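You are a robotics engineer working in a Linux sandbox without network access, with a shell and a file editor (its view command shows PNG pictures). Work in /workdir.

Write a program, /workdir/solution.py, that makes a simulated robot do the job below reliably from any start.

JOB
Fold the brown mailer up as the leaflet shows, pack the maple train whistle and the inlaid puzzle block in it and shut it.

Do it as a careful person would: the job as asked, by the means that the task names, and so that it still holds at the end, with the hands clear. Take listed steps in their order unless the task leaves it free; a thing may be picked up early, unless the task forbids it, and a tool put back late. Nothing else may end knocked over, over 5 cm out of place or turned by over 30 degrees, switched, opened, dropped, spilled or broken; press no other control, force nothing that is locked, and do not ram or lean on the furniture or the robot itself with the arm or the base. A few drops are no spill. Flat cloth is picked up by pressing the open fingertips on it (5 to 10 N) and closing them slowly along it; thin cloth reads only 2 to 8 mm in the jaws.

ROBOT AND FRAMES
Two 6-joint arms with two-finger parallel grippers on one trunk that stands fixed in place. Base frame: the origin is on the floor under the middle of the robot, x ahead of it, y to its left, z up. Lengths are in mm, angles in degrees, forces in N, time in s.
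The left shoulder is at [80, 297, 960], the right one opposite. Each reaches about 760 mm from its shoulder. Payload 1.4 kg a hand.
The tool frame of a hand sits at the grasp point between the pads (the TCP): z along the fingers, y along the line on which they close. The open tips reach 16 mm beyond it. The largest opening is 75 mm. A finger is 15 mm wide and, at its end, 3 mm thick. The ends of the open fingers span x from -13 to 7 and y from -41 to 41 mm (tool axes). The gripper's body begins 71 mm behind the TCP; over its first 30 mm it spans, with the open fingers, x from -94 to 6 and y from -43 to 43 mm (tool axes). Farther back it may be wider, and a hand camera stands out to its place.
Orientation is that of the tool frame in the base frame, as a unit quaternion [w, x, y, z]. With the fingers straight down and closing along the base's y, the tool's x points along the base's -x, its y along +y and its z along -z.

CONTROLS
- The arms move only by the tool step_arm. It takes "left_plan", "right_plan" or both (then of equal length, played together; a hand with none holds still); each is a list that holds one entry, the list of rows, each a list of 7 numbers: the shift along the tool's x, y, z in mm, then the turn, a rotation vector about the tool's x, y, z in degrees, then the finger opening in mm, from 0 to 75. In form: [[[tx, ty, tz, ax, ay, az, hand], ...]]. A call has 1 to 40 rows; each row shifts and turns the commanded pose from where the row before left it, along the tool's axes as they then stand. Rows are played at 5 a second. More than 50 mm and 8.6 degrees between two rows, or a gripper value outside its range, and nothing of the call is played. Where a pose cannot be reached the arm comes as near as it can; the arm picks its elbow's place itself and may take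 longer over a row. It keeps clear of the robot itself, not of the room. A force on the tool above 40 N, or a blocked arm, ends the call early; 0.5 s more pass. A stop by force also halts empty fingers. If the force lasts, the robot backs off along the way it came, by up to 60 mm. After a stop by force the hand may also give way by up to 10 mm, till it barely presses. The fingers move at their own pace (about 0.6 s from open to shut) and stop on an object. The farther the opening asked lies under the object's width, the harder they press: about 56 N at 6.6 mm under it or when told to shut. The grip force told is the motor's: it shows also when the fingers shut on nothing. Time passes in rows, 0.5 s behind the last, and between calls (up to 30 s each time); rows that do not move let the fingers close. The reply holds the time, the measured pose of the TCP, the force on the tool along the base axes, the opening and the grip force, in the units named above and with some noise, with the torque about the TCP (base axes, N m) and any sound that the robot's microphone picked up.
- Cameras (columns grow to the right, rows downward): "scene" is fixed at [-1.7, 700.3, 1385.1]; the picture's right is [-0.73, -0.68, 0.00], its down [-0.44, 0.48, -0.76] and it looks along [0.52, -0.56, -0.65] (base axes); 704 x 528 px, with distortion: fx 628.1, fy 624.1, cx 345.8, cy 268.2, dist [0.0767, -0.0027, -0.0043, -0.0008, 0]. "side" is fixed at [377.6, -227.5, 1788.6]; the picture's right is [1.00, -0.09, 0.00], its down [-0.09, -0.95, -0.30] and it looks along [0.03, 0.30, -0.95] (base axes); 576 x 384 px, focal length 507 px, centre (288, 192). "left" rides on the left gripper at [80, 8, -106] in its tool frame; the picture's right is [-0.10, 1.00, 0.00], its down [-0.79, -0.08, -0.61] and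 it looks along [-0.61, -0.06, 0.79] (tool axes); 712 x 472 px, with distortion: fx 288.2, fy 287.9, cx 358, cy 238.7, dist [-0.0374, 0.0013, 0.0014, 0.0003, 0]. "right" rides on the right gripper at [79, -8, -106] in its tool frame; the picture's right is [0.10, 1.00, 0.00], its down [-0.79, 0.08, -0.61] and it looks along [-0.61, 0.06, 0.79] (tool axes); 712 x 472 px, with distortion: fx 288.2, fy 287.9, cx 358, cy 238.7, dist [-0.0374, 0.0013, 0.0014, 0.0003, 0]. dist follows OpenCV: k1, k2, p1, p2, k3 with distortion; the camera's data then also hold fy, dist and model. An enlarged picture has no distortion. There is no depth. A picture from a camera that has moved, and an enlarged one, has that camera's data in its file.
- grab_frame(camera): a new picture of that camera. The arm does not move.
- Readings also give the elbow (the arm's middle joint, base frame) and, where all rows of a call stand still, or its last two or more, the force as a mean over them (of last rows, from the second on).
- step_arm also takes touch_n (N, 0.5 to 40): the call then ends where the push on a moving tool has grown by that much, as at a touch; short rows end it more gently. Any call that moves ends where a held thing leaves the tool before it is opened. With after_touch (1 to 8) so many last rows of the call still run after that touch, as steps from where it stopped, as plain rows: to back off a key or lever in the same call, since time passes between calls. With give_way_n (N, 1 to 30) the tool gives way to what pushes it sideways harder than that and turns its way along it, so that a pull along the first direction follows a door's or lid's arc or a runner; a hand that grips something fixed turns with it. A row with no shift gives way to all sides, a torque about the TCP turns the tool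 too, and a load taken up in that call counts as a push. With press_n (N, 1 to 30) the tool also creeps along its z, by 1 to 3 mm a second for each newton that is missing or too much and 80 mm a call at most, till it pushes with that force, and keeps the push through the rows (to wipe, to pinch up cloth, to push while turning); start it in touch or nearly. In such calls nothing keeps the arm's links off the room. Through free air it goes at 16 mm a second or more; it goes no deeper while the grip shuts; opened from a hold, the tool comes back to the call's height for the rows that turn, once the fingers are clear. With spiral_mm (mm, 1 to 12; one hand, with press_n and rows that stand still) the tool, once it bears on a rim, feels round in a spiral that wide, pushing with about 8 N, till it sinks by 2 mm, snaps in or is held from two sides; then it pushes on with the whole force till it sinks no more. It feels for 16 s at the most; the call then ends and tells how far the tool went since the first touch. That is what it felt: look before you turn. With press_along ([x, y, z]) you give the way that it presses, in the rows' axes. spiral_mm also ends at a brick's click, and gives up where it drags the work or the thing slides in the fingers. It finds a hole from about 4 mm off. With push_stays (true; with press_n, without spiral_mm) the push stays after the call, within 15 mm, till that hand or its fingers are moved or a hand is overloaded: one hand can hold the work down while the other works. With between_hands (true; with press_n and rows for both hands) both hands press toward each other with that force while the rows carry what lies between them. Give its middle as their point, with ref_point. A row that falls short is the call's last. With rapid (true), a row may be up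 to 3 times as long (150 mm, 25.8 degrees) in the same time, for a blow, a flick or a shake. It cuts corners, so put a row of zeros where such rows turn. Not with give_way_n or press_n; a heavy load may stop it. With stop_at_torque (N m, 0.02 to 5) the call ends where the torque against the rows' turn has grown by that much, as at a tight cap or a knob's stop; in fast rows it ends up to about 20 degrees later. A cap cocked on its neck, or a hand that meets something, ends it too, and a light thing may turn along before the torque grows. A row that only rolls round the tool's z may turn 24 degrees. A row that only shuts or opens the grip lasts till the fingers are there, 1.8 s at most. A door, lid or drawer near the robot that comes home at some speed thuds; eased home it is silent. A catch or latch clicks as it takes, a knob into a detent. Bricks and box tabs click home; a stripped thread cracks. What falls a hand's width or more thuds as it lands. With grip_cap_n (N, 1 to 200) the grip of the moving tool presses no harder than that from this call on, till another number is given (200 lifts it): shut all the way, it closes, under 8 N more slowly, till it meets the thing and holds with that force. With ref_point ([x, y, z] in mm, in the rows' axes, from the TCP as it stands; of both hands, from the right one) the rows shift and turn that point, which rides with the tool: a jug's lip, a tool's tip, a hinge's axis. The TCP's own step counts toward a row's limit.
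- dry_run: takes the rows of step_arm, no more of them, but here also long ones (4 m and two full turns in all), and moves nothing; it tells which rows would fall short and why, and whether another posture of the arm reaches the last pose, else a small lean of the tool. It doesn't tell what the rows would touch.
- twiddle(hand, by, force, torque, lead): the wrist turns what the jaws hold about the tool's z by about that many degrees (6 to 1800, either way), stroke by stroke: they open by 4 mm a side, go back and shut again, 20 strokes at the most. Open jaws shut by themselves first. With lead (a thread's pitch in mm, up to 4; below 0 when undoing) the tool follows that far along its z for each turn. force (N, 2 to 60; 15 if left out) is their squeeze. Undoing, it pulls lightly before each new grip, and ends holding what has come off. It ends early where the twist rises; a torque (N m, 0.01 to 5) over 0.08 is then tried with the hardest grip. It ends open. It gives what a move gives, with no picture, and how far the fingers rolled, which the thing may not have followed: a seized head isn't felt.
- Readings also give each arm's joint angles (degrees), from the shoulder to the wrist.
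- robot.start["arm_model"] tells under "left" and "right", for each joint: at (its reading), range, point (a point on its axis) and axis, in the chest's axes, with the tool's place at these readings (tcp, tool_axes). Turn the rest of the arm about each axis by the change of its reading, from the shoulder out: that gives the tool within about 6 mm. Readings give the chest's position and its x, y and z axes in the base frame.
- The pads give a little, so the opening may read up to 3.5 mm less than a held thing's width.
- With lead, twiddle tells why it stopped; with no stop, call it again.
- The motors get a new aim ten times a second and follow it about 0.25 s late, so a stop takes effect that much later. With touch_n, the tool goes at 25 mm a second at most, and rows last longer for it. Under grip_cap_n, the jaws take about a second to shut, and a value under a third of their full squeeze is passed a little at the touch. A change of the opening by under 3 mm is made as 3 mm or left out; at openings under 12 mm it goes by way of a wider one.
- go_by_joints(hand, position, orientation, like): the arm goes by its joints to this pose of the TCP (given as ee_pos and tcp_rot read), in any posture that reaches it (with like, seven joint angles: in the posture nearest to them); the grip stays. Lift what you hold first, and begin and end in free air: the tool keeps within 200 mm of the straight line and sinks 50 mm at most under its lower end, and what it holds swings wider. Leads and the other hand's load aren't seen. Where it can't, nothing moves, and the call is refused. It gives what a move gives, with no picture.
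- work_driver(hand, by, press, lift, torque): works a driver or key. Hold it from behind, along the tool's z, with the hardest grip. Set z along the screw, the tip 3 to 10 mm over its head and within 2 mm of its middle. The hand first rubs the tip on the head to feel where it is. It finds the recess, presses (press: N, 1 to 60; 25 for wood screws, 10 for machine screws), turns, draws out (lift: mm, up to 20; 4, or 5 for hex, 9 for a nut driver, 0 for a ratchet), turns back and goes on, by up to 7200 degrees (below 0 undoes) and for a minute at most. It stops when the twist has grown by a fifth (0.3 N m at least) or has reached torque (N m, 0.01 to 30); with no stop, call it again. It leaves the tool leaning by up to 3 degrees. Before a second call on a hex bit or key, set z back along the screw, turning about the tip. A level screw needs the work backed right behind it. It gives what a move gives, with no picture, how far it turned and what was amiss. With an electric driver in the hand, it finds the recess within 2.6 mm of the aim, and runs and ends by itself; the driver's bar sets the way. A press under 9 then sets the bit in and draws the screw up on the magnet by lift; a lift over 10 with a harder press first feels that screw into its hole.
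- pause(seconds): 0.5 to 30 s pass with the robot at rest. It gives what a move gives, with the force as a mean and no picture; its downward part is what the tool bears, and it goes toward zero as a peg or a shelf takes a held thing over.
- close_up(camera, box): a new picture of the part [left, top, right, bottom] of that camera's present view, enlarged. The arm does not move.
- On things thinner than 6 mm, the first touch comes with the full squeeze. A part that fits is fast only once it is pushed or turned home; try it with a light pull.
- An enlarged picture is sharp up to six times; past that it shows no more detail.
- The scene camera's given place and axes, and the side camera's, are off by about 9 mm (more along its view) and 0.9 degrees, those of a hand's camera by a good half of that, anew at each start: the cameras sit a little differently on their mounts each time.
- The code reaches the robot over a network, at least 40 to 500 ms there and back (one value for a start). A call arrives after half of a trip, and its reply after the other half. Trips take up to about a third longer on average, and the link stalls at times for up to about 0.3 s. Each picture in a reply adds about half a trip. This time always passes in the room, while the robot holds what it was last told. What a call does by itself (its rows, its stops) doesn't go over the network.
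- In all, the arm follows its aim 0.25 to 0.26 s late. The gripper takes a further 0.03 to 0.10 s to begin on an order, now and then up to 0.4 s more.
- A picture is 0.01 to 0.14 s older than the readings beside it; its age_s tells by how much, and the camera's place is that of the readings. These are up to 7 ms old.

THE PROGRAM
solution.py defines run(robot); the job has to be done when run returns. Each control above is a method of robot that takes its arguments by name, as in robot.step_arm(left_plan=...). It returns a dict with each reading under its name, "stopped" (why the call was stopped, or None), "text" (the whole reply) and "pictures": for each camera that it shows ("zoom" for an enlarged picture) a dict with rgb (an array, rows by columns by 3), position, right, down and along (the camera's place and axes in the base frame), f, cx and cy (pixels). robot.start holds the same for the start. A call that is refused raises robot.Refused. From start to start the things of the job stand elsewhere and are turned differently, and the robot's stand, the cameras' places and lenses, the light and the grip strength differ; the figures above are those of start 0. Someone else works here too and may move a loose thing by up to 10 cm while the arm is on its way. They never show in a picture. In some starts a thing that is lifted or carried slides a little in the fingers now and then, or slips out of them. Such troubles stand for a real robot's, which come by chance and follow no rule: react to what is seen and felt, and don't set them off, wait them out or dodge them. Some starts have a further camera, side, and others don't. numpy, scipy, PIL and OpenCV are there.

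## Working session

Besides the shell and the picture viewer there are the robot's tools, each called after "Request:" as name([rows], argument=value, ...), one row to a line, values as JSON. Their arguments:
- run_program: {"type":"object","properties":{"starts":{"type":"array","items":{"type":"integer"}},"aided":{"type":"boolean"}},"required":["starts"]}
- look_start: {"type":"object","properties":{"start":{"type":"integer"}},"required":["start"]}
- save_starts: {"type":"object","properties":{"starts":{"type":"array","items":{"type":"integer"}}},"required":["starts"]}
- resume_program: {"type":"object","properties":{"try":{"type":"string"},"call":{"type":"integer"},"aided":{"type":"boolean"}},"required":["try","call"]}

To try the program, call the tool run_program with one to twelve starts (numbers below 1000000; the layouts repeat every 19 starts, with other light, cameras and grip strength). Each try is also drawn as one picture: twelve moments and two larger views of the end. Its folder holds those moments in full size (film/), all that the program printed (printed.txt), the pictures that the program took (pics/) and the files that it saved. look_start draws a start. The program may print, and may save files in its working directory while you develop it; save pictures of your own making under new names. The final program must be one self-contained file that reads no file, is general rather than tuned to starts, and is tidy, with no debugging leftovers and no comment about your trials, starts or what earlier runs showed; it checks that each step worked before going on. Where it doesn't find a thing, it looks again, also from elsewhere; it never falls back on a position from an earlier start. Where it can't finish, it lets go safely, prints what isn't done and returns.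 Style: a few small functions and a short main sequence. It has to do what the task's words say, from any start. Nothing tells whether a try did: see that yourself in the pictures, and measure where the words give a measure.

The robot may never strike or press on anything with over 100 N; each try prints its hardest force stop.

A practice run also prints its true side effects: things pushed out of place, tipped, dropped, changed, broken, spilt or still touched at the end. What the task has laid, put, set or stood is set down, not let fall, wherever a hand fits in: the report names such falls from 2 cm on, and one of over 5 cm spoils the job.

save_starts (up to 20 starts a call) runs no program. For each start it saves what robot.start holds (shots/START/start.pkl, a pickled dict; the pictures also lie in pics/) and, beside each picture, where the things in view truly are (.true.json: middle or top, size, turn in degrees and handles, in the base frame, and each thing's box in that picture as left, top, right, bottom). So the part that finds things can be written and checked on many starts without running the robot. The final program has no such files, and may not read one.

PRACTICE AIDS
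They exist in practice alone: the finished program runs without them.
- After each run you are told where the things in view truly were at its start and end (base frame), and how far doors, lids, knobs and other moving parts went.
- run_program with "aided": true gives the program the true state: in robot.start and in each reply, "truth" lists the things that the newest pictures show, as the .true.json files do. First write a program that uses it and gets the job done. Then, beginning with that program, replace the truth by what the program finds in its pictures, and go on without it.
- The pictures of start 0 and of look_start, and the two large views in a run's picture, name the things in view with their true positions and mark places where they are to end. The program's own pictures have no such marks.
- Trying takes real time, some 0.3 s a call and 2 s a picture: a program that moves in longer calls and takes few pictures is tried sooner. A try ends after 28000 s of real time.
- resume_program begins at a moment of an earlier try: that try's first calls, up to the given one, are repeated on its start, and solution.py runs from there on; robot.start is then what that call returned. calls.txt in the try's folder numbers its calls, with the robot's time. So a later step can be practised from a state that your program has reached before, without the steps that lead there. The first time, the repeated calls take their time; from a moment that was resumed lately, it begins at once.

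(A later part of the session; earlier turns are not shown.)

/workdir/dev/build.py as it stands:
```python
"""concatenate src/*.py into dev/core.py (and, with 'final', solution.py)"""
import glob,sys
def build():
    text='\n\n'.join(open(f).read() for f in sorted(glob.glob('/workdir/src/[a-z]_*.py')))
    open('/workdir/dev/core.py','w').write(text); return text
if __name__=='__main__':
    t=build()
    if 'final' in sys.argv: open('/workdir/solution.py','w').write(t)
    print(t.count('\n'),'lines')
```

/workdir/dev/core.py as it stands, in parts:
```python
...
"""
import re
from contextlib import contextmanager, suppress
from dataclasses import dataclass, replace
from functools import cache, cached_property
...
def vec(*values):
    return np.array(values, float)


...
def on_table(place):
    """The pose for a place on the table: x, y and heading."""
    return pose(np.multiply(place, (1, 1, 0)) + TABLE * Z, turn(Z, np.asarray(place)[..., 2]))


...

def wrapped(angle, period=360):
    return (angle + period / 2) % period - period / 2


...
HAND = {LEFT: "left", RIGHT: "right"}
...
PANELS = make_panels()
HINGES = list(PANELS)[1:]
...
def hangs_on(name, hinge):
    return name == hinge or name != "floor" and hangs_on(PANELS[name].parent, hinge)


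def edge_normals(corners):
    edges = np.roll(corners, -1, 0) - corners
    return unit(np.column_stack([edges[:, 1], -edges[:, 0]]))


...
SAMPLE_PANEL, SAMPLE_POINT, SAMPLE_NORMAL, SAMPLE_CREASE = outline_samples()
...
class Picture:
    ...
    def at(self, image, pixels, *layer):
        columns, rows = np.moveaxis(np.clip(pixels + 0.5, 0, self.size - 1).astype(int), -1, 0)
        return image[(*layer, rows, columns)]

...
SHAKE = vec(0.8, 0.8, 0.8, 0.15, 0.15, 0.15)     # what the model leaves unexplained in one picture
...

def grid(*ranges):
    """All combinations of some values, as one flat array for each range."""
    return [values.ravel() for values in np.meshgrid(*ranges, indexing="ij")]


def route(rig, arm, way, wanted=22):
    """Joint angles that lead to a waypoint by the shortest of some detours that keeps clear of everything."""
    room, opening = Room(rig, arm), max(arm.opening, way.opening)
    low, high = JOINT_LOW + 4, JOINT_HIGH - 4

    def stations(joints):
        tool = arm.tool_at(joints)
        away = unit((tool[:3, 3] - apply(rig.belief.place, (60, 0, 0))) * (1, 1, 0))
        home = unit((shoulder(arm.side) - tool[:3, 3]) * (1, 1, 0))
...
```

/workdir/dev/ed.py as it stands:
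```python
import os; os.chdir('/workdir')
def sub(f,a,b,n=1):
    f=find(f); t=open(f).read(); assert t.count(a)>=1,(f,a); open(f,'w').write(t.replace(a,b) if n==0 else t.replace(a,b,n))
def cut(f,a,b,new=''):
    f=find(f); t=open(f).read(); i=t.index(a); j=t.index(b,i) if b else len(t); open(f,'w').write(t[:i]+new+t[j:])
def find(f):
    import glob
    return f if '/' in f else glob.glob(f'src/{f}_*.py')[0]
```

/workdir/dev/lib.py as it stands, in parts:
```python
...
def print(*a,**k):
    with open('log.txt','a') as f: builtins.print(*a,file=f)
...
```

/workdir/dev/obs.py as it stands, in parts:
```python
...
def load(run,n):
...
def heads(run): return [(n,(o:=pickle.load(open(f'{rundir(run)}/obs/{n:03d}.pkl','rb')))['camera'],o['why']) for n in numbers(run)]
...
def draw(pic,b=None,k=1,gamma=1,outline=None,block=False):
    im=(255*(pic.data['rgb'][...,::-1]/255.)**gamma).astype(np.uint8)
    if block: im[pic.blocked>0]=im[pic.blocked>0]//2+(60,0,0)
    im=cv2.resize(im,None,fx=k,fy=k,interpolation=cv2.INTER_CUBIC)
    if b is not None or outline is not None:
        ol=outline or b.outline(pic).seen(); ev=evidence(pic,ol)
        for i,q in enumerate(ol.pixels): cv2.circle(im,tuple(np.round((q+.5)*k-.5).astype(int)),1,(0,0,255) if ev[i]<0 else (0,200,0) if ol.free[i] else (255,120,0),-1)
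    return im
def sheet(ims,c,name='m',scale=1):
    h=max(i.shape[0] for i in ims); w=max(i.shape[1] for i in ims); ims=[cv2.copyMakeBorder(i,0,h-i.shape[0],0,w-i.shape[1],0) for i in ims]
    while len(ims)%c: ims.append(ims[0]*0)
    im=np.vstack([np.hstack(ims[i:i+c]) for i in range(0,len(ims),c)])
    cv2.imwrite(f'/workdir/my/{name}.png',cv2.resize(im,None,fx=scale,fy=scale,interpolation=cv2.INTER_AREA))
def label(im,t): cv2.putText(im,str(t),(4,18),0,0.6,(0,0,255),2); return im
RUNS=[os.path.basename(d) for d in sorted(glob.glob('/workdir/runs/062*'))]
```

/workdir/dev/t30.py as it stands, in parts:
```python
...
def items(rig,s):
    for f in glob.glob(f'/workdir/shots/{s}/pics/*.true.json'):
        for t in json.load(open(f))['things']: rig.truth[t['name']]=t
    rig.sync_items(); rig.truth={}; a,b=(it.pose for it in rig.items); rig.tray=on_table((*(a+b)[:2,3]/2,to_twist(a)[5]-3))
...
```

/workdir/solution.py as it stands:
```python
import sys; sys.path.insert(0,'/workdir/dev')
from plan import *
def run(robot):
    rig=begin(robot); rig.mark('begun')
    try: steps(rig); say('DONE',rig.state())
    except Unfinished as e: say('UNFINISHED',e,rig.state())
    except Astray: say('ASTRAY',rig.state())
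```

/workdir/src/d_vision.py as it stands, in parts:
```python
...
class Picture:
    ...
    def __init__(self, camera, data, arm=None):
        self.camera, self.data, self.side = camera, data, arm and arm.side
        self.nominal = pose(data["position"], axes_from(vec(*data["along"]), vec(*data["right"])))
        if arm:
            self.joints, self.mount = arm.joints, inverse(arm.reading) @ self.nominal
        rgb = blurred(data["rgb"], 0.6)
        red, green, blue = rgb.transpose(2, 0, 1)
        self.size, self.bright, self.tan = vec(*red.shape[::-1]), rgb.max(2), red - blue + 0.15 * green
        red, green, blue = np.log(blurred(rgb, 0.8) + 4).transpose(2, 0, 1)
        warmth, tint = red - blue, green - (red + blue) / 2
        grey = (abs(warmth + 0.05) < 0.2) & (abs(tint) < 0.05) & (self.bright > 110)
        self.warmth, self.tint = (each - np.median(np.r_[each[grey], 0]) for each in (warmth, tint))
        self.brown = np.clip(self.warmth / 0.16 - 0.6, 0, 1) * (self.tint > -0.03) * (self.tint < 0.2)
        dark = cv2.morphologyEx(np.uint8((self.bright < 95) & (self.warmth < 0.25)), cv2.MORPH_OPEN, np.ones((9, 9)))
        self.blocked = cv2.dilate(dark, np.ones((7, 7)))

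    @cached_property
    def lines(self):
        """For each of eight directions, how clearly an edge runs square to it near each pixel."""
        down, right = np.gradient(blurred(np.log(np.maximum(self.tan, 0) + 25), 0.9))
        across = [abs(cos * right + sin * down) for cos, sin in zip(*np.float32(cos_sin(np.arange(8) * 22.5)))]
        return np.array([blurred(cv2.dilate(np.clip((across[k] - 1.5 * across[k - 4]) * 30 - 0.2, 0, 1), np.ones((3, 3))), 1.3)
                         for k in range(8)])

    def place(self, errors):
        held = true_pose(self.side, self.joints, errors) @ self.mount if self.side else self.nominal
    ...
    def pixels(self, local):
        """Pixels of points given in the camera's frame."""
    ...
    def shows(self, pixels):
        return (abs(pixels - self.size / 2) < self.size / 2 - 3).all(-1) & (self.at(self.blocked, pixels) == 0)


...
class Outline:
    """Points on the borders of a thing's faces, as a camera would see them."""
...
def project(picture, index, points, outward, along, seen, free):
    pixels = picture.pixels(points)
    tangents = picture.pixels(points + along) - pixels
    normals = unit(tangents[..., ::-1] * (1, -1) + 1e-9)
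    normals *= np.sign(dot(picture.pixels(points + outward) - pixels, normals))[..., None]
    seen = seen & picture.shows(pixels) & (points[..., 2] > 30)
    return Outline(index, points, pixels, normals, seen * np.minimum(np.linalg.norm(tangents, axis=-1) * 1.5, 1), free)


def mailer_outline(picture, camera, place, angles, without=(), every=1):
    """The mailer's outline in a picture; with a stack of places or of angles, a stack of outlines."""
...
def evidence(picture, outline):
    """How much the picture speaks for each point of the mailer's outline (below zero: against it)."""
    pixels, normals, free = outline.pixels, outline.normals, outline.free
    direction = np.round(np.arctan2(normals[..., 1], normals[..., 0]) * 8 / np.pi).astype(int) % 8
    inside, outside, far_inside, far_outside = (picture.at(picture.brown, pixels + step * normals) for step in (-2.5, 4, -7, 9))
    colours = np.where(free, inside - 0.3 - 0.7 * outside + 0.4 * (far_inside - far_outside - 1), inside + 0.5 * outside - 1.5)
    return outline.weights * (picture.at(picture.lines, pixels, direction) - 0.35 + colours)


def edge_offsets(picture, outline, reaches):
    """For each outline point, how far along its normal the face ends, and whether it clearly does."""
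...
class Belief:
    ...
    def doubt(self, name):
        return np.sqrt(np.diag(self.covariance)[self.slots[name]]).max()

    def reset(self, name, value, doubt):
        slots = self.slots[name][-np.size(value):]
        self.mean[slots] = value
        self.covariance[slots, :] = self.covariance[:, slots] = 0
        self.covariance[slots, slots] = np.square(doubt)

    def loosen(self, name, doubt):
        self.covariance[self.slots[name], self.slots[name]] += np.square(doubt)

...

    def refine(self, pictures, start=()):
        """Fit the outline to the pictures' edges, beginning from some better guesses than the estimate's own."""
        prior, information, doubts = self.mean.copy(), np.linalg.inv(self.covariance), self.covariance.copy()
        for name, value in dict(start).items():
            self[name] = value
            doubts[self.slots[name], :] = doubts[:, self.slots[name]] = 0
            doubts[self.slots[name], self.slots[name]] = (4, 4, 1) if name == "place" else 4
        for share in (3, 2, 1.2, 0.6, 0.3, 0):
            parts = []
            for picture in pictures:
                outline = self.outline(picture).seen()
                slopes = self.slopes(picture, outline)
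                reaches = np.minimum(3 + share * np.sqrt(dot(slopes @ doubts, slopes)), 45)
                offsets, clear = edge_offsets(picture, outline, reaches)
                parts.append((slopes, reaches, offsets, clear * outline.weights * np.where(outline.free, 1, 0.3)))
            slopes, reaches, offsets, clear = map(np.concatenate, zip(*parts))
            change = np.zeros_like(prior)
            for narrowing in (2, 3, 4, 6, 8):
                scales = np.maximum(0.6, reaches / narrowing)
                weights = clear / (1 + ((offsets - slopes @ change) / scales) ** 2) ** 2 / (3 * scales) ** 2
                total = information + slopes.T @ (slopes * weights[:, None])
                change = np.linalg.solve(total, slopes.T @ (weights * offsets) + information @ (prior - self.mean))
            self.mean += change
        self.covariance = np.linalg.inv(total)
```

View /workdir/my/m.png

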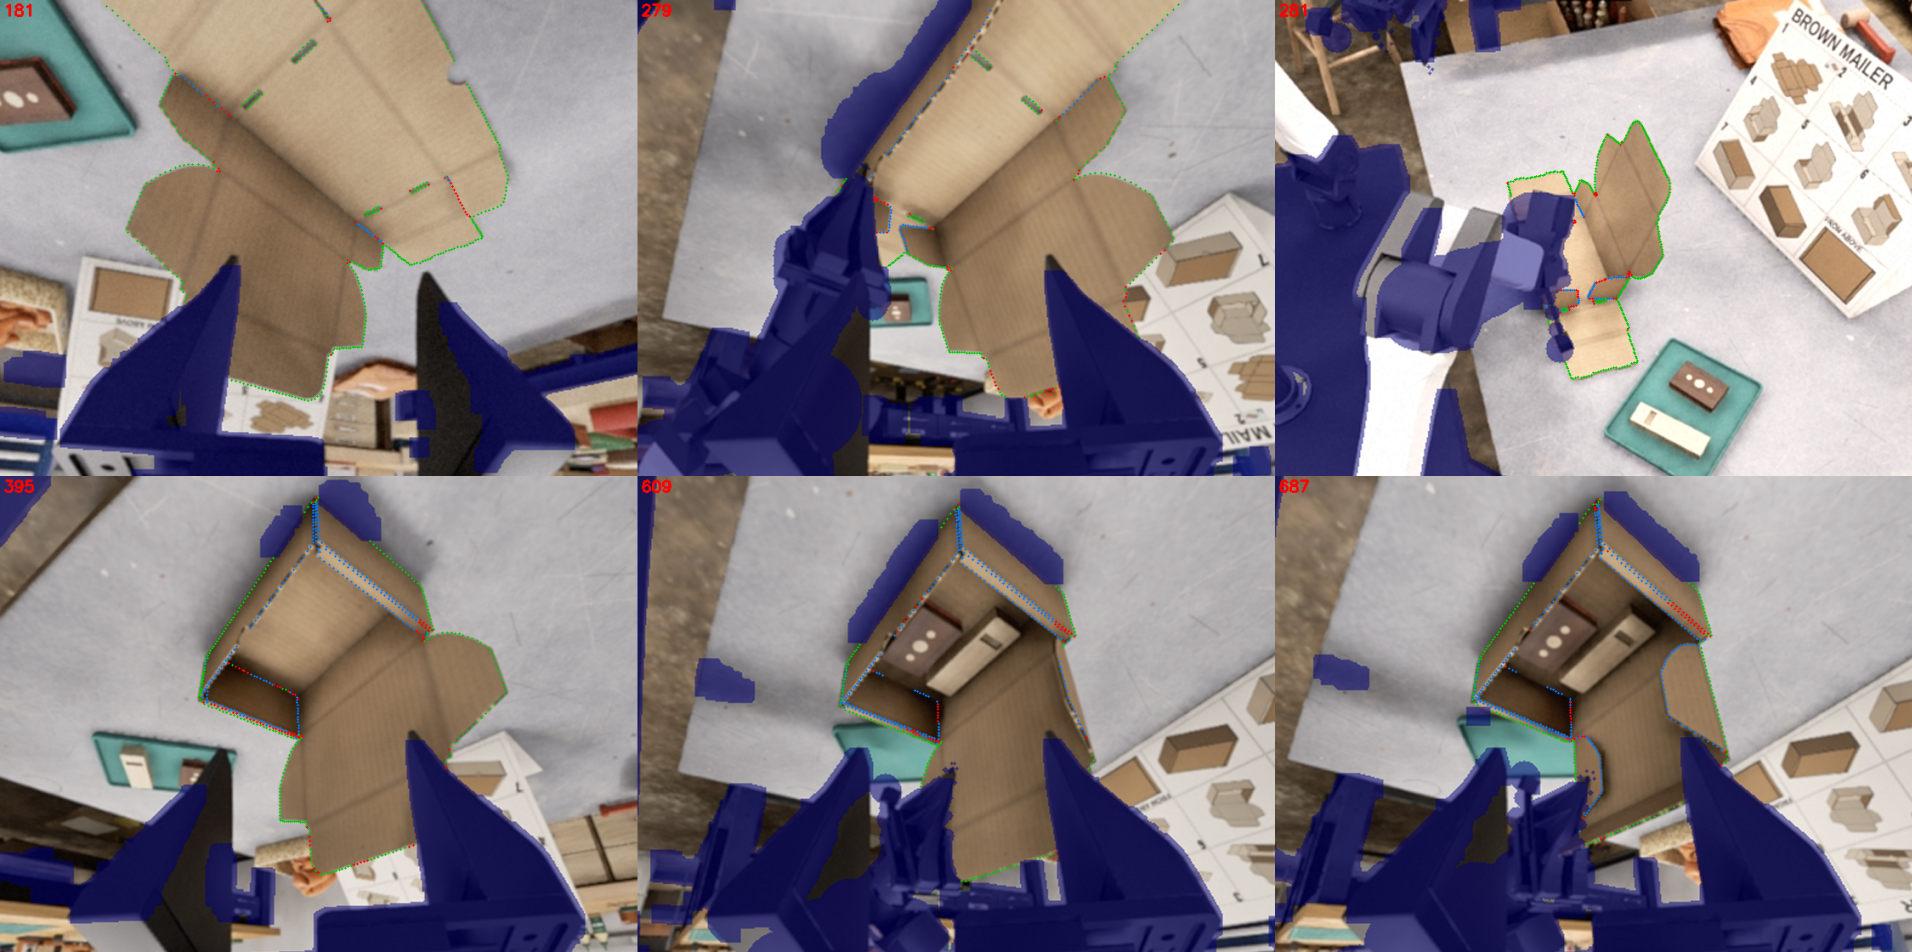

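```bash
cd /workdir/dev; cat > /tmp/e.py <<'E'
from ed import *
sub('a','import re\n','import re\n')
sub('a','from dataclasses','from copy import deepcopy\nfrom dataclasses')
sub('d','''        self.size, self.bright, self.tan = vec(*red.shape[::-1]), rgb.max(2), red - blue + 0.15 * green
''','''        self.size, self.bright, self.tan = vec(*red.shape[::-1]), rgb.max(2), red - blue + 0.15 * green
        dark = np.uint8((self.bright < 68) & (red - blue < 0.25 * red + 6))
        self.blocked = cv2.dilate(cv2.morphologyEx(dark, cv2.MORPH_OPEN, np.ones((7, 7))), np.ones((7, 7)))
''')
cut('d','        dark = cv2.morphologyEx(np.uint8((self.bright < 95)','\n    @cached_property')
sub('d','''    seen = seen & picture.shows(pixels) & (points[..., 2] > 30)
    return Outline(index, points, pixels, normals, seen * np.minimum(np.linalg.norm(tangents, axis=-1) * 1.5, 1), free)''','''    weights = seen * (points[..., 2] > 30) * np.minimum(np.linalg.norm(tangents, axis=-1) * 1.5, 1)
    return Outline(index, points, pixels, normals, weights, free)''')
sub('d','''    return outline.weights * (picture.at(picture.lines''','''    return outline.weights * picture.shows(pixels) * (picture.at(picture.lines''')
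cut('d','    def refine(',None,'''    def refine(self, pictures, prior, slack):
        """From a guess that is within some mm, fit the outline to the pictures' edges."""
        information = np.linalg.inv(prior.covariance)
        for share in (1, 0.6, 0.35, 0.2, 0.1, 0.05):
            parts = []
            for picture in pictures:
                outline = self.outline(picture).seen()
                reaches = np.minimum(2.5 + share * slack * picture.data["f"] / outline.points[:, 2], 40)
                offsets, clear = edge_offsets(picture, outline, reaches)
                parts.append((self.slopes(picture, outline), reaches, offsets, clear * outline.weights * (0.3 + 0.7 * outline.free)))
            slopes, reaches, offsets, clear = map(np.concatenate, zip(*parts))
            change = np.zeros_like(self.mean)
            for narrowing in (2, 3, 4, 6):
                scales = np.maximum(0.6, reaches / narrowing)
                weights = clear / (1 + ((offsets - slopes @ change) / scales) ** 2) ** 2 / (3 * scales) ** 2
                total = information + slopes.T @ (slopes * weights[:, None])
                change = np.linalg.solve(total, slopes.T @ (weights * offsets) + information @ (prior.mean - self.mean))
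            self.mean += change
        self.covariance = np.linalg.inv(total)

    def seek(self, pictures, reach, swing, step, without=()):
        """Try places all round the present one, and take the one that the pictures speak for most."""
        shifts = np.column_stack(grid(*[np.arange(-reach, reach + 1, step)] * 2, [0]))
        turns = np.arange(-swing, swing + 0.1, step / 3)
        scores = np.zeros((len(turns), len(shifts)))
        for picture in pictures:
            camera = self.camera(picture)
            for score, place in zip(scores, on_table(self["place"] + np.outer(turns, Z))):
                outline = mailer_outline(picture, camera, place, self.angles, without, every=step).seen()
                moved = picture.pixels(np.float32(outline.points + (shifts @ camera[:3, :3])[:, None]))
                score += evidence(picture, replace(outline, pixels=moved)).sum(-1) * step
        scores -= np.hypot(np.linalg.norm(shifts, axis=1), 3 * turns[:, None]) * 0.2
        best_turn, best_shift = np.unravel_index(scores.argmax(), scores.shape)
        self["place"] += shifts[best_shift] + turns[best_turn] * Z

    def scan(self, pictures, hinge, prior, without=()):
        """Try all angles of a crease; an unexpected one has to be clearly better."""
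        angles = self[hinge] % 2 + np.arange(-30, 181, 2.0)
        scores = sum(evidence(each, self.outline(each, {hinge: angles}, without=without, every=2)).sum(-1) for each in pictures)
        self[hinge] = angles[(scores - 2.5 * np.log1p(((angles - prior[hinge]) / max(prior.doubt(hinge), 2)) ** 2)).argmax()]

    def support(self, pictures):
        """For each panel, the evidence for its outline and how much of that outline is in view."""
        sums = np.zeros((2, len(PANELS)))
        for picture in pictures:
            outline = self.outline(picture)
            for total, values in zip(sums, (evidence(picture, outline), outline.weights * picture.shows(outline.pixels))):
                total += np.bincount(SAMPLE_PANEL, values)
        return sums

    def attempt(self, pictures, reach, swing, step):
        """A new estimate: the place first, then the doubtful creases from the floor outward, then all together."""
        guess, prior = deepcopy(self), deepcopy(self)
        doubtful = [hinge for hinge in HINGES if self.doubt(hinge) > 6]
        guess.seek(pictures, reach, swing, step, hanging_on(doubtful))
        for _ in range(2):
            for count, hinge in enumerate(doubtful, 1):
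                guess.scan(pictures, hinge, self, hanging_on(doubtful[count:]))
            for name in ("place", *doubtful):
                prior.loosen(name, np.maximum(abs(guess[name] - self[name]) - 2 * self.doubt(name), 0))
            guess.refine(pictures, prior, 8)
            found, seen = guess.support(pictures)
            doubtful = [hinge for hinge, good, total in zip(HINGES, found[1:], seen[1:]) if hinge in doubtful or good < 0.2 * total - 1]
            if not doubtful:
                break
        return guess, found.sum(), seen.sum()
''')
sub('c','''def edge_normals''','''def hanging_on(hinges):
    return [name for name in PANELS if any(hangs_on(name, hinge) for hinge in hinges)]


def edge_normals''')
cut('f','def grid(','def route')
sub('a','def wrapped(','''def grid(*ranges):
    """All combinations of some values, as one flat array for each range."""
    return [values.ravel() for values in np.meshgrid(*ranges, indexing="ij")]


def wrapped(''')
E
python3 - < /tmp/e.py; python3 build.py; sed -i 's/ol=outline or b.outline(pic).seen(); ev=evidence(pic,ol)/ol=outline or b.outline(pic); ol.weights=ol.weights*pic.shows(ol.pixels); ol=ol.seen(); ev=evidence(pic,ol)/' obs.py
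cat > t43.py <<'E'
"""replay surveys: single step from the recorded belief, camera errors chained"""
from obs import *
def groups(R):
    out=[];cur=[]
    for n,c,w in heads(R):
        if w=='survey': cur.append(n)
        elif w=='study': out.append(cur+[n]); cur=[]
    return out
def errs(b,o,g,lim=4):
    e=b['place']-o['place']-g; d={SHORT[k]:f"{b[k]:.0f}/{o['angles'][k]:.0f}±{b.doubt(k):.0f}" for k in HINGES if abs(b[k]-o['angles'][k])>lim and not k.endswith(('rim','inner'))}
    for s in HAND.values():
        a,t=(x[s+' rim']+x[s+' inner'] for x in(b,o['angles']))
        if abs(a-t)>lim+2: d[s[0].upper()+'TI']=f'{a:.0f}/{t:.0f}'
    return e,d
def replay(R,only=None):
    o=load(R,[n for n,c,w in heads(R) if c=='scene'][0]); cams=deepcopy(o['belief']); gauge=cams['place']-o['place']
    g=deepcopy(cams); g.seek([o['pic']],24,4,4); g.refine([o['pic']],cams,12); cams=g; E=[]; t0=time.time()
    for ns in groups(R):
        os_=[load(R,n) for n in ns]; b=os_[0]['belief']; pics=[o['pic'] for o in os_]
        i=np.concatenate([b.slots[k] for k in('left','right','scene')]); j=np.setdiff1d(np.arange(len(b.mean)),i)
        b.mean[i]=cams.mean[i]; b.covariance[np.ix_(i,i)]=cams.covariance[np.ix_(i,i)]; b.covariance[np.ix_(i,j)]=0; b.covariance[np.ix_(j,i)]=0
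        b.reset('place',b['place'],(5,5,2))
        for p in pics: b.reset(p.camera,np.zeros(6),SHAKE)
        for k in HINGES: b.loosen(k,2)
        g,f,s=b.attempt(pics,20,8,4); wide=''
        if f<0.6*s:
            g2,f2,s2=b.attempt(pics,112,32,8); wide=f'wide {f/s:.2f}>{f2/s2:.2f}'
            if f2>f: g,f,s=g2,f2,s2
        e,d=errs(g,os_[-1],gauge); E.append((*e,f/s))
        if only and ns[-1] in only: sheet([label(draw(o['pic'],g,1.3,.8)[:520,100:820],o['n']) for o in os_],3,f'm{only.index(ns[-1])}')
        if d or wide or abs(e).max()>4: print(' ',ns[-1],e,f'{f/s:.2f}',wide,*[f'{k}={v}' for k,v in d.items()])
        if f>0.6*s: cams=g
    E=np.array(E); print(R,'mean',E.mean(0),'sd',E.std(0),f'fit {E[:,3].min():.2f} {E[:,3].mean():.2f} {(time.time()-t0)/len(E):.1f}s',flush=True)
if __name__=='__main__':
    if len(sys.argv)>2 and sys.argv[2].isdigit(): replay(sys.argv[1],list(map(int,sys.argv[2:])))
    else:
        for R in sys.argv[1:] or RUNS: replay(R)
E
export OMP_NUM_THREADS=1 OPENBLAS_NUM_THREADS=1; (python3 t43.py 062_start38 > /tmp/a.txt 2>&1 & python3 t43.py 062_start41 > /tmp/b.txt 2>&1; wait); cat /tmp/a.txt /tmp/b.txt
```

```text
1699 lines
  259 [ 2.6 -1.6 -0.6] 0.60  B=75/68±1 tuck=-25/0±4 LW=-9/0±2
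  341 [ 1.1 -0.8  0.1] 0.69  LTI=187/179
  390 [-0.8  0.2  0.5] 0.63  Rf=96/90±2 RTI=187/179
  400 [ 2.  -0.   0.5] 0.59 wide 0.59>0.59 LTI=186/179 RTI=186/179
  421 [ 1.3 -1.9 -0.7] 0.55 wide 0.55>0.55 RTI=186/179
  439 [ 0.8 -1.4 -0.1] 0.57 wide 0.57>0.57 RTI=186/179
  477 [ 1.3 -2.1  0.3] 0.63  RTI=186/179
  594 [ 1.7 -1.6 -0. ] 0.56 wide 0.56>0.56
  611 [ 1.2 -2.   0. ] 0.55 wide 0.55>0.55
  666 [ 0.9 -1.   0.1] 0.56 wide 0.56>0.56
  689 [ 1.2 -2.   0.4] 0.54 wide 0.54>0.54
  735 [ 0.6 -0.4 -0. ] 0.68  RW=75/101±1
062_start38 mean [ 1.1 -1.2  0.   0.7] sd [0.5 0.7 0.3 0.1] fit 0.54 0.69 0.9s
  87 [-0.2 -0.6  0.2] 0.74  Lb=25/43±3
  126 [ 0.1 -0.2 -0.6] 0.54 wide 0.54>0.54 B=193/87±12 lid=8/0±16 Lb=11/-5±8 Rb=10/-13±15
  185 [-0.2 -1.3 -0.2] 0.79  Lf=181/-2±1 Rf=12/-1±4
  225 [-0.6 -0.9 -0.3] 0.78  Rf=91/98±3
  318 [-0.4 -1.1 -0.3] 0.76  Lf=94/90±2 LTI=187/179
  328 [-0.2 -1.  -0.4] 0.69  LTI=186/179
  348 [-0.8 -1.2  0. ] 0.59 wide 0.59>0.59
  370 [-0.9 -0.4 -0.3] 0.52 wide 0.52>0.52 Rf=98/90±2 RTI=187/179
  380 [-0.2  0.4 -0.3] 0.63  LTI=186/179
  401 [-0.3 -2.3 -0.6] 0.63  LTI=186/179
  515 [-0.9 -1.5 -0.3] 0.68  LTI=186/179
  604 [-0.8 -0.6 -0.2] 0.53 wide 0.53>0.53
  670 [-0.6 -0.8 -0.3] 0.43 wide 0.43>0.43 lid=92/50±1 tuck=90/55±5 LTI=186/179
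062_start41 mean [-0.4 -1.2 -0.3  0.7] sd [0.4 0.8 0.3 0.1] fit 0.43 0.71 0.9s
```

```bash
cd /workdir/dev; sed -i 's/if abs(a-t)>lim+2/if abs(a-t)>lim+6/; s/def errs(b,o,g,lim=4)/def errs(b,o,g,lim=6)/; s/if f<0.6\*s:/if f<0.45*s:/; s/if f>0.6\*s: cams/if f>0.45*s: cams/' t43.py; cat > all43.sh <<'E'
export OMP_NUM_THREADS=1 OPENBLAS_NUM_THREADS=1
T=${1:-t43.py}
ls -d ../runs/${2:-062}* | xargs -n1 basename | xargs -P2 -I{} sh -c "python3 $T {} > /tmp/r_{}.txt 2>&1"; cat /tmp/r_${2:-062}*.txt; rm /tmp/r_*.txt
E
time sh all43.sh
```

```text
  259 [ 2.6 -1.6 -0.6] 0.60  B=75/68±1 tuck=-25/0±4 LW=-9/0±2
  390 [-0.8  0.2  0.5] 0.63  Rf=96/90±2
  735 [ 0.5 -0.1 -0.1] 0.68  RW=75/101±1
062_start38 mean [ 1.1 -1.1  0.   0.7] sd [0.5 0.6 0.4 0.1] fit 0.54 0.69 0.7s
  87 [-0.2 -0.6  0.2] 0.74  Lb=25/43±3
  126 [ 0.1 -0.2 -0.6] 0.54  B=193/87±12 lid=8/0±16 Lb=11/-5±8 Rb=10/-13±15
  185 [-0.1 -1.2 -0.2] 0.79  Lf=181/-2±1 Rf=12/-1±4
  225 [-0.5 -0.8 -0.3] 0.78  Rf=91/98±3
  370 [-0.8 -0.4 -0.3] 0.52  Rf=98/90±2
  670 [-0.6 -0.8 -0.3] 0.43 wide 0.43>0.43 lid=92/50±1 tuck=90/55±5
062_start41 mean [-0.3 -1.1 -0.3  0.7] sd [0.4 0.8 0.3 0.1] fit 0.43 0.71 0.8s
  51 [-0.1 -0.8  0.4] 0.28 wide 0.28>0.28
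  71 [1.1 0.3 0.4] 0.36 wide 0.36>0.36
  93 [-0.1  0.   0.4] 0.27 wide -0.43>0.27
  110 [ 0.7 -0.4 -0.2] 0.31 wide 0.31>0.31
  130 [ 1.8 -0.3  0.5] 0.35 wide 0.35>0.35
  150 [ 0.6 -1.7  0.4] 0.23 wide -0.49>0.23 tuck=-18/-0±5 LW=-11/0±2 RW=-8/2±2
  168 [-0.2 -2.6  0.2] 0.34 wide 0.34>0.34
  184 [-0.  -1.8  0.4] 0.37 wide 0.37>0.37
  206 [-0.8 -1.4 -0.1] 0.37 wide 0.37>0.35 Lf=181/-9±1 Rf=10/-1±7
  226 [-0.3 -2.  -0.1] 0.27 wide 0.26>0.27
  245 [ 1.4 -1.1  0.3] 0.30 wide 0.30>0.30
  259 [0.1 0.8 0.1] 0.05 wide 0.05>0.05
  273 [-1.1 -0.8  0.3] 0.01 wide 0.01>0.01 Rf=-0/68±4
  287 [-0.7  0.2  0.3] 0.02 wide 0.02>0.02 Rf=-1/68±3
  302 [0.1 0.5 0.2] 0.02 wide 0.02>0.02 Rf=-0/68±4
  317 [-0.3  0.4  0.2] 0.01 wide 0.01>0.01 Rf=-0/68±5
062_start43 mean [ 0.1 -0.7  0.2  0.2] sd [0.8 1.  0.2 0.1] fit 0.01 0.22 2.8s
  194 [-0.1  0.4  0.1] 0.74  Lf=180/4±1 Rf=8/-0±3
  254 [ 1.3  0.3 -0.3] 0.69  tuck=-12/-0±6 LW=-10/0±2 RW=-12/0±4
  264 [ 0.2  0.2 -0.1] 0.66  F=87/78±1
062_start44 mean [ 0.2  0.5 -0.2  0.7] sd [0.6 0.8 0.2 0.1] fit 0.55 0.69 0.9s
  54 [0.9 0.  0.8] 0.84  F=62/-0±1
  70 [ 0.9 -0.3  0.6] 0.86  F=64/-0±1
  87 [0.3 0.5 0.4] 0.80  F=62/0±1
  106 [1.4 0.2 0.3] 0.69  F=69/0±2
  236 [ 1.  -0.   0.3] 0.76  Rf=6/-1±3
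  282 [0.1 0.  0. ] 0.76  Rf=90/97±3
  355 [ 0.2 -0.6  0.1] 0.79  Lf=181/88±1
  772 [-0.3 -0.6  0.5] 0.41 wide 0.41>0.41 lid=91/50±1 tuck=90/56±5
062_start45 mean [ 0.7 -0.3  0.2  0.7] sd [0.7 0.6 0.3 0.1] fit 0.41 0.70 0.9s
  149 [ 0.4  0.1 -0.1] 0.18 wide 0.18>0.18 B=141/86±3 Lb=10/-3±15 Rb=9/-10±14
  224 [ 0.1 -0.6 -0.2] 0.61  F=111/82±3 Lf=11/-3±7 Rf=12/-1±4
  269 [-0.6 -0.1 -0.5] 0.78  Rf=180/96±1
  282 [ 1.2 -0.3  0.2] 0.65  B=78/69±1 tuck=32/0±2 LW=-20/0±2 RW=-16/0±8
  334 [-0.4  0.1  0.2] 0.12 wide 0.12>0.12 B=70/87±1 Lb=86/36±2
  347 [-0.5  0.2  0.3] 0.30 wide 0.30>0.30 B=86/75±1 RW=-25/0±3
  392 [ 0.1 -0.3 -0.2] 0.50  LO=89/52±4 LTI=214/115
  413 [ 0.5 -2.6 -0.9] 0.37 wide 0.37>0.08 LO=92/52±2 LTI=180/101
  436 [ 0.5 -1.6  0.9] 0.23 wide 0.23>-0.17 B=87/73±3 lid=156/-7±2 LO=90/46±1 LTI=256/89
062_start46 mean [ 0.1 -0.3 -0.   0.7] sd [0.5 0.8 0.4 0.2] fit 0.12 0.65 1.2s
  256 [ 1.4 -0.  -0.3] 0.69  Rb=87/45±3
  305 [ 1.2 -0.7 -0.7] 0.71  Lf=181/94±1
  405 [-1.   0.3 -0.5] 0.58  RO=96/90±1
  729 [-0.6 -0.5  0.3] 0.26 wide 0.26>0.26 lid=94/52±1 tuck=90/56±5 RW=76/103±1
062_start48 mean [ 0.5 -0.6 -0.4  0.7] sd [0.8 0.4 0.4 0.1] fit 0.26 0.68 0.9s
  284 [ 1.5 -0.4 -0.6] 0.65  tuck=-18/0±4 LW=-9/0±2 RW=-11/0±3
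  370 [ 0.5 -0.1 -0.3] 0.71  Lf=97/90±2
  420 [ 0.2  1.5 -0.3] 0.62  RO=96/90±1
  712 [ 0.  -0.9 -0.3] 0.34 wide 0.34>0.34 lid=91/49±2 tuck=90/55±5
062_start50 mean [ 0.5 -0.2 -0.3  0.7] sd [0.4 0.7 0.3 0.1] fit 0.34 0.73 0.9s
  112 [-4.6 -5.2  0.7] 0.51 wide -0.69>0.51 F=46/0±1 B=-1/33±1
  239 [ 3.5 -0.8 -0.1] 0.82  Rf=6/-1±3
  409 [ 2.  -0.   0.2] 0.70  Lf=96/90±2
  749 [ 0.7 -1.2  0.5] 0.23 wide 0.23>0.23 lid=93/53±2 tuck=90/58±5
062_start51 mean [ 1.9 -0.7  0.1  0.7] sd [1.3 1.  0.4 0.1] fit 0.23 0.71 0.9s
  186 [ 0.7 -0.1  0.2] 0.75  Lf=24/2±6
  272 [-0.7  1.4  0.5] 0.64  Rf=92/99±3
  357 [ 0.8  0.2 -0.2] 0.64  lid=-6/0±2
  397 [0.6 0.7 0.1] 0.63  LO=96/90±1
  447 [-1.4  0.8  0.3] 0.66  Rf=98/90±2
062_start53 mean [0.3 0.4 0.1 0.7] sd [0.6 0.8 0.3 0.1] fit 0.51 0.69 0.8s
  249 [ 1.1 -1.2 -0.4] 0.82  Rf=11/-1±4
  308 [1.1 0.1 0.1] 0.68  Rb=84/39±3
  323 [ 1.2 -1.1 -0. ] 0.34 wide 0.33>0.34 B=85/72±1 LW=-26/0±2 RW=-26/-1±2
  433 [ 1.3 -0.7 -0.8] 0.70  LO=96/90±1
  669 [-0.5 -0.7 -0.2] 0.39 wide 0.39>0.39 LTI=140/179
  685 [-0.4 -1.  -0.7] 0.34 wide 0.34>0.34 LTI=140/179
  705 [-0.6 -0.5  0. ] 0.40 wide 0.40>0.40 LTI=90/179
062_start55 mean [ 0.8 -1.  -0.2  0.7] sd [0.7 0.8 0.3 0.1] fit 0.34 0.70 1.0s
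  167 [ 0.9  0.4 -0.6] 0.59  B=114/87±2 lid=153/-0±2 Lb=14/-4±5 Rb=12/-12±5
  282 [ 0.2 -0.1 -0.6] 0.50  B=80/72±1 LW=-20/0±3 RW=-6/0±9
  411 [-1.9  1.   0.6] 0.54  Rf=96/90±2
062_start56 mean [ 0.6 -0.2 -0.4  0.7] sd [0.7 0.7 0.3 0.1] fit 0.50 0.70 0.8s
real	3m17.656s
user	6m25.382s
sys	0m1.905s
```

```bash
cd /workdir/dev; cat > t44.py <<'E'
"""show surveys: replay single ones quickly; args run:n ..."""
from t43 import *
def one(R,last,fit=None):
    ns=[g for g in groups(R) if g[-1]==last][0]; os_=[load(R,n) for n in ns]; b=deepcopy(os_[0]['belief']); pics=[o['pic'] for o in os_]
    o=load(R,[n for n,c,w in heads(R) if c=='scene'][0]); cams=deepcopy(o['belief']); g=deepcopy(cams); g.seek([o['pic']],24,4,4); g.refine([o['pic']],cams,12)
    b.reset('scene',g['scene'],np.sqrt(np.diag(g.covariance))[g.slots['scene']]*.5); b.reset('place',b['place'],(5,5,2))
    for p in pics: b.reset(p.camera,np.zeros(6),SHAKE)
    for k in HINGES: b.loosen(k,2)
    return os_,b,pics
def crop(im,ol,k):
    c=np.clip(np.median(ol.pixels,0)*k,(250,210),np.array(im.shape[1::-1])-(250,210)).astype(int); return im[c[1]-210:c[1]+210,c[0]-250:c[0]+250].copy()
if __name__=='__main__':
    ims=[]
    for a in sys.argv[1:]:
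        R,n=a.split(':'); R=R if '_' in R else '062_start'+R; os_,b,pics=one(R,int(n)); g,f,s=b.attempt(pics,20,8,4)
        print(a,{SHORT[k]:round(b[k]) for k in HINGES if b.doubt(k)>6},errs(g,os_[-1],0))
        ims+=[label(crop(draw(o['pic'],g,1.2,.8),g.outline(o['pic']).seen(),1.2),a) for o in os_]
    sheet(ims,4,'m',.95)
E
python3 t44.py 41:126 41:185 45:54 38:259 43:51
```

```text
41:126 {'B': 86, 'Lb': 10, 'Rb': 10} (array([ 0.7, -0.2, -0.5]), {'B': '193/87±12', 'lid': '8/0±16', 'Lb': '10/-5±8', 'Rb': '10/-13±15'})
41:185 {'F': 78, 'Lf': 10, 'Rf': 10} (array([ 0.4, -1.4, -0.1]), {'Lf': '181/-2±1', 'Rf': '12/-1±4'})
45:54 {'Lb': 24} (array([0.9, 0. , 0.7]), {'F': '60/-0±1'})
38:259 {'Rb': 86} (array([ 1.3, -1.9,  0.3]), {'B': '74/68±1', 'tuck': '-24/0±4', 'LW': '-14/0±2', 'RW': '-11/0±3'})
43:51 {'Lb': 24} (array([-0.1, -0.8,  0.2]), {})
```

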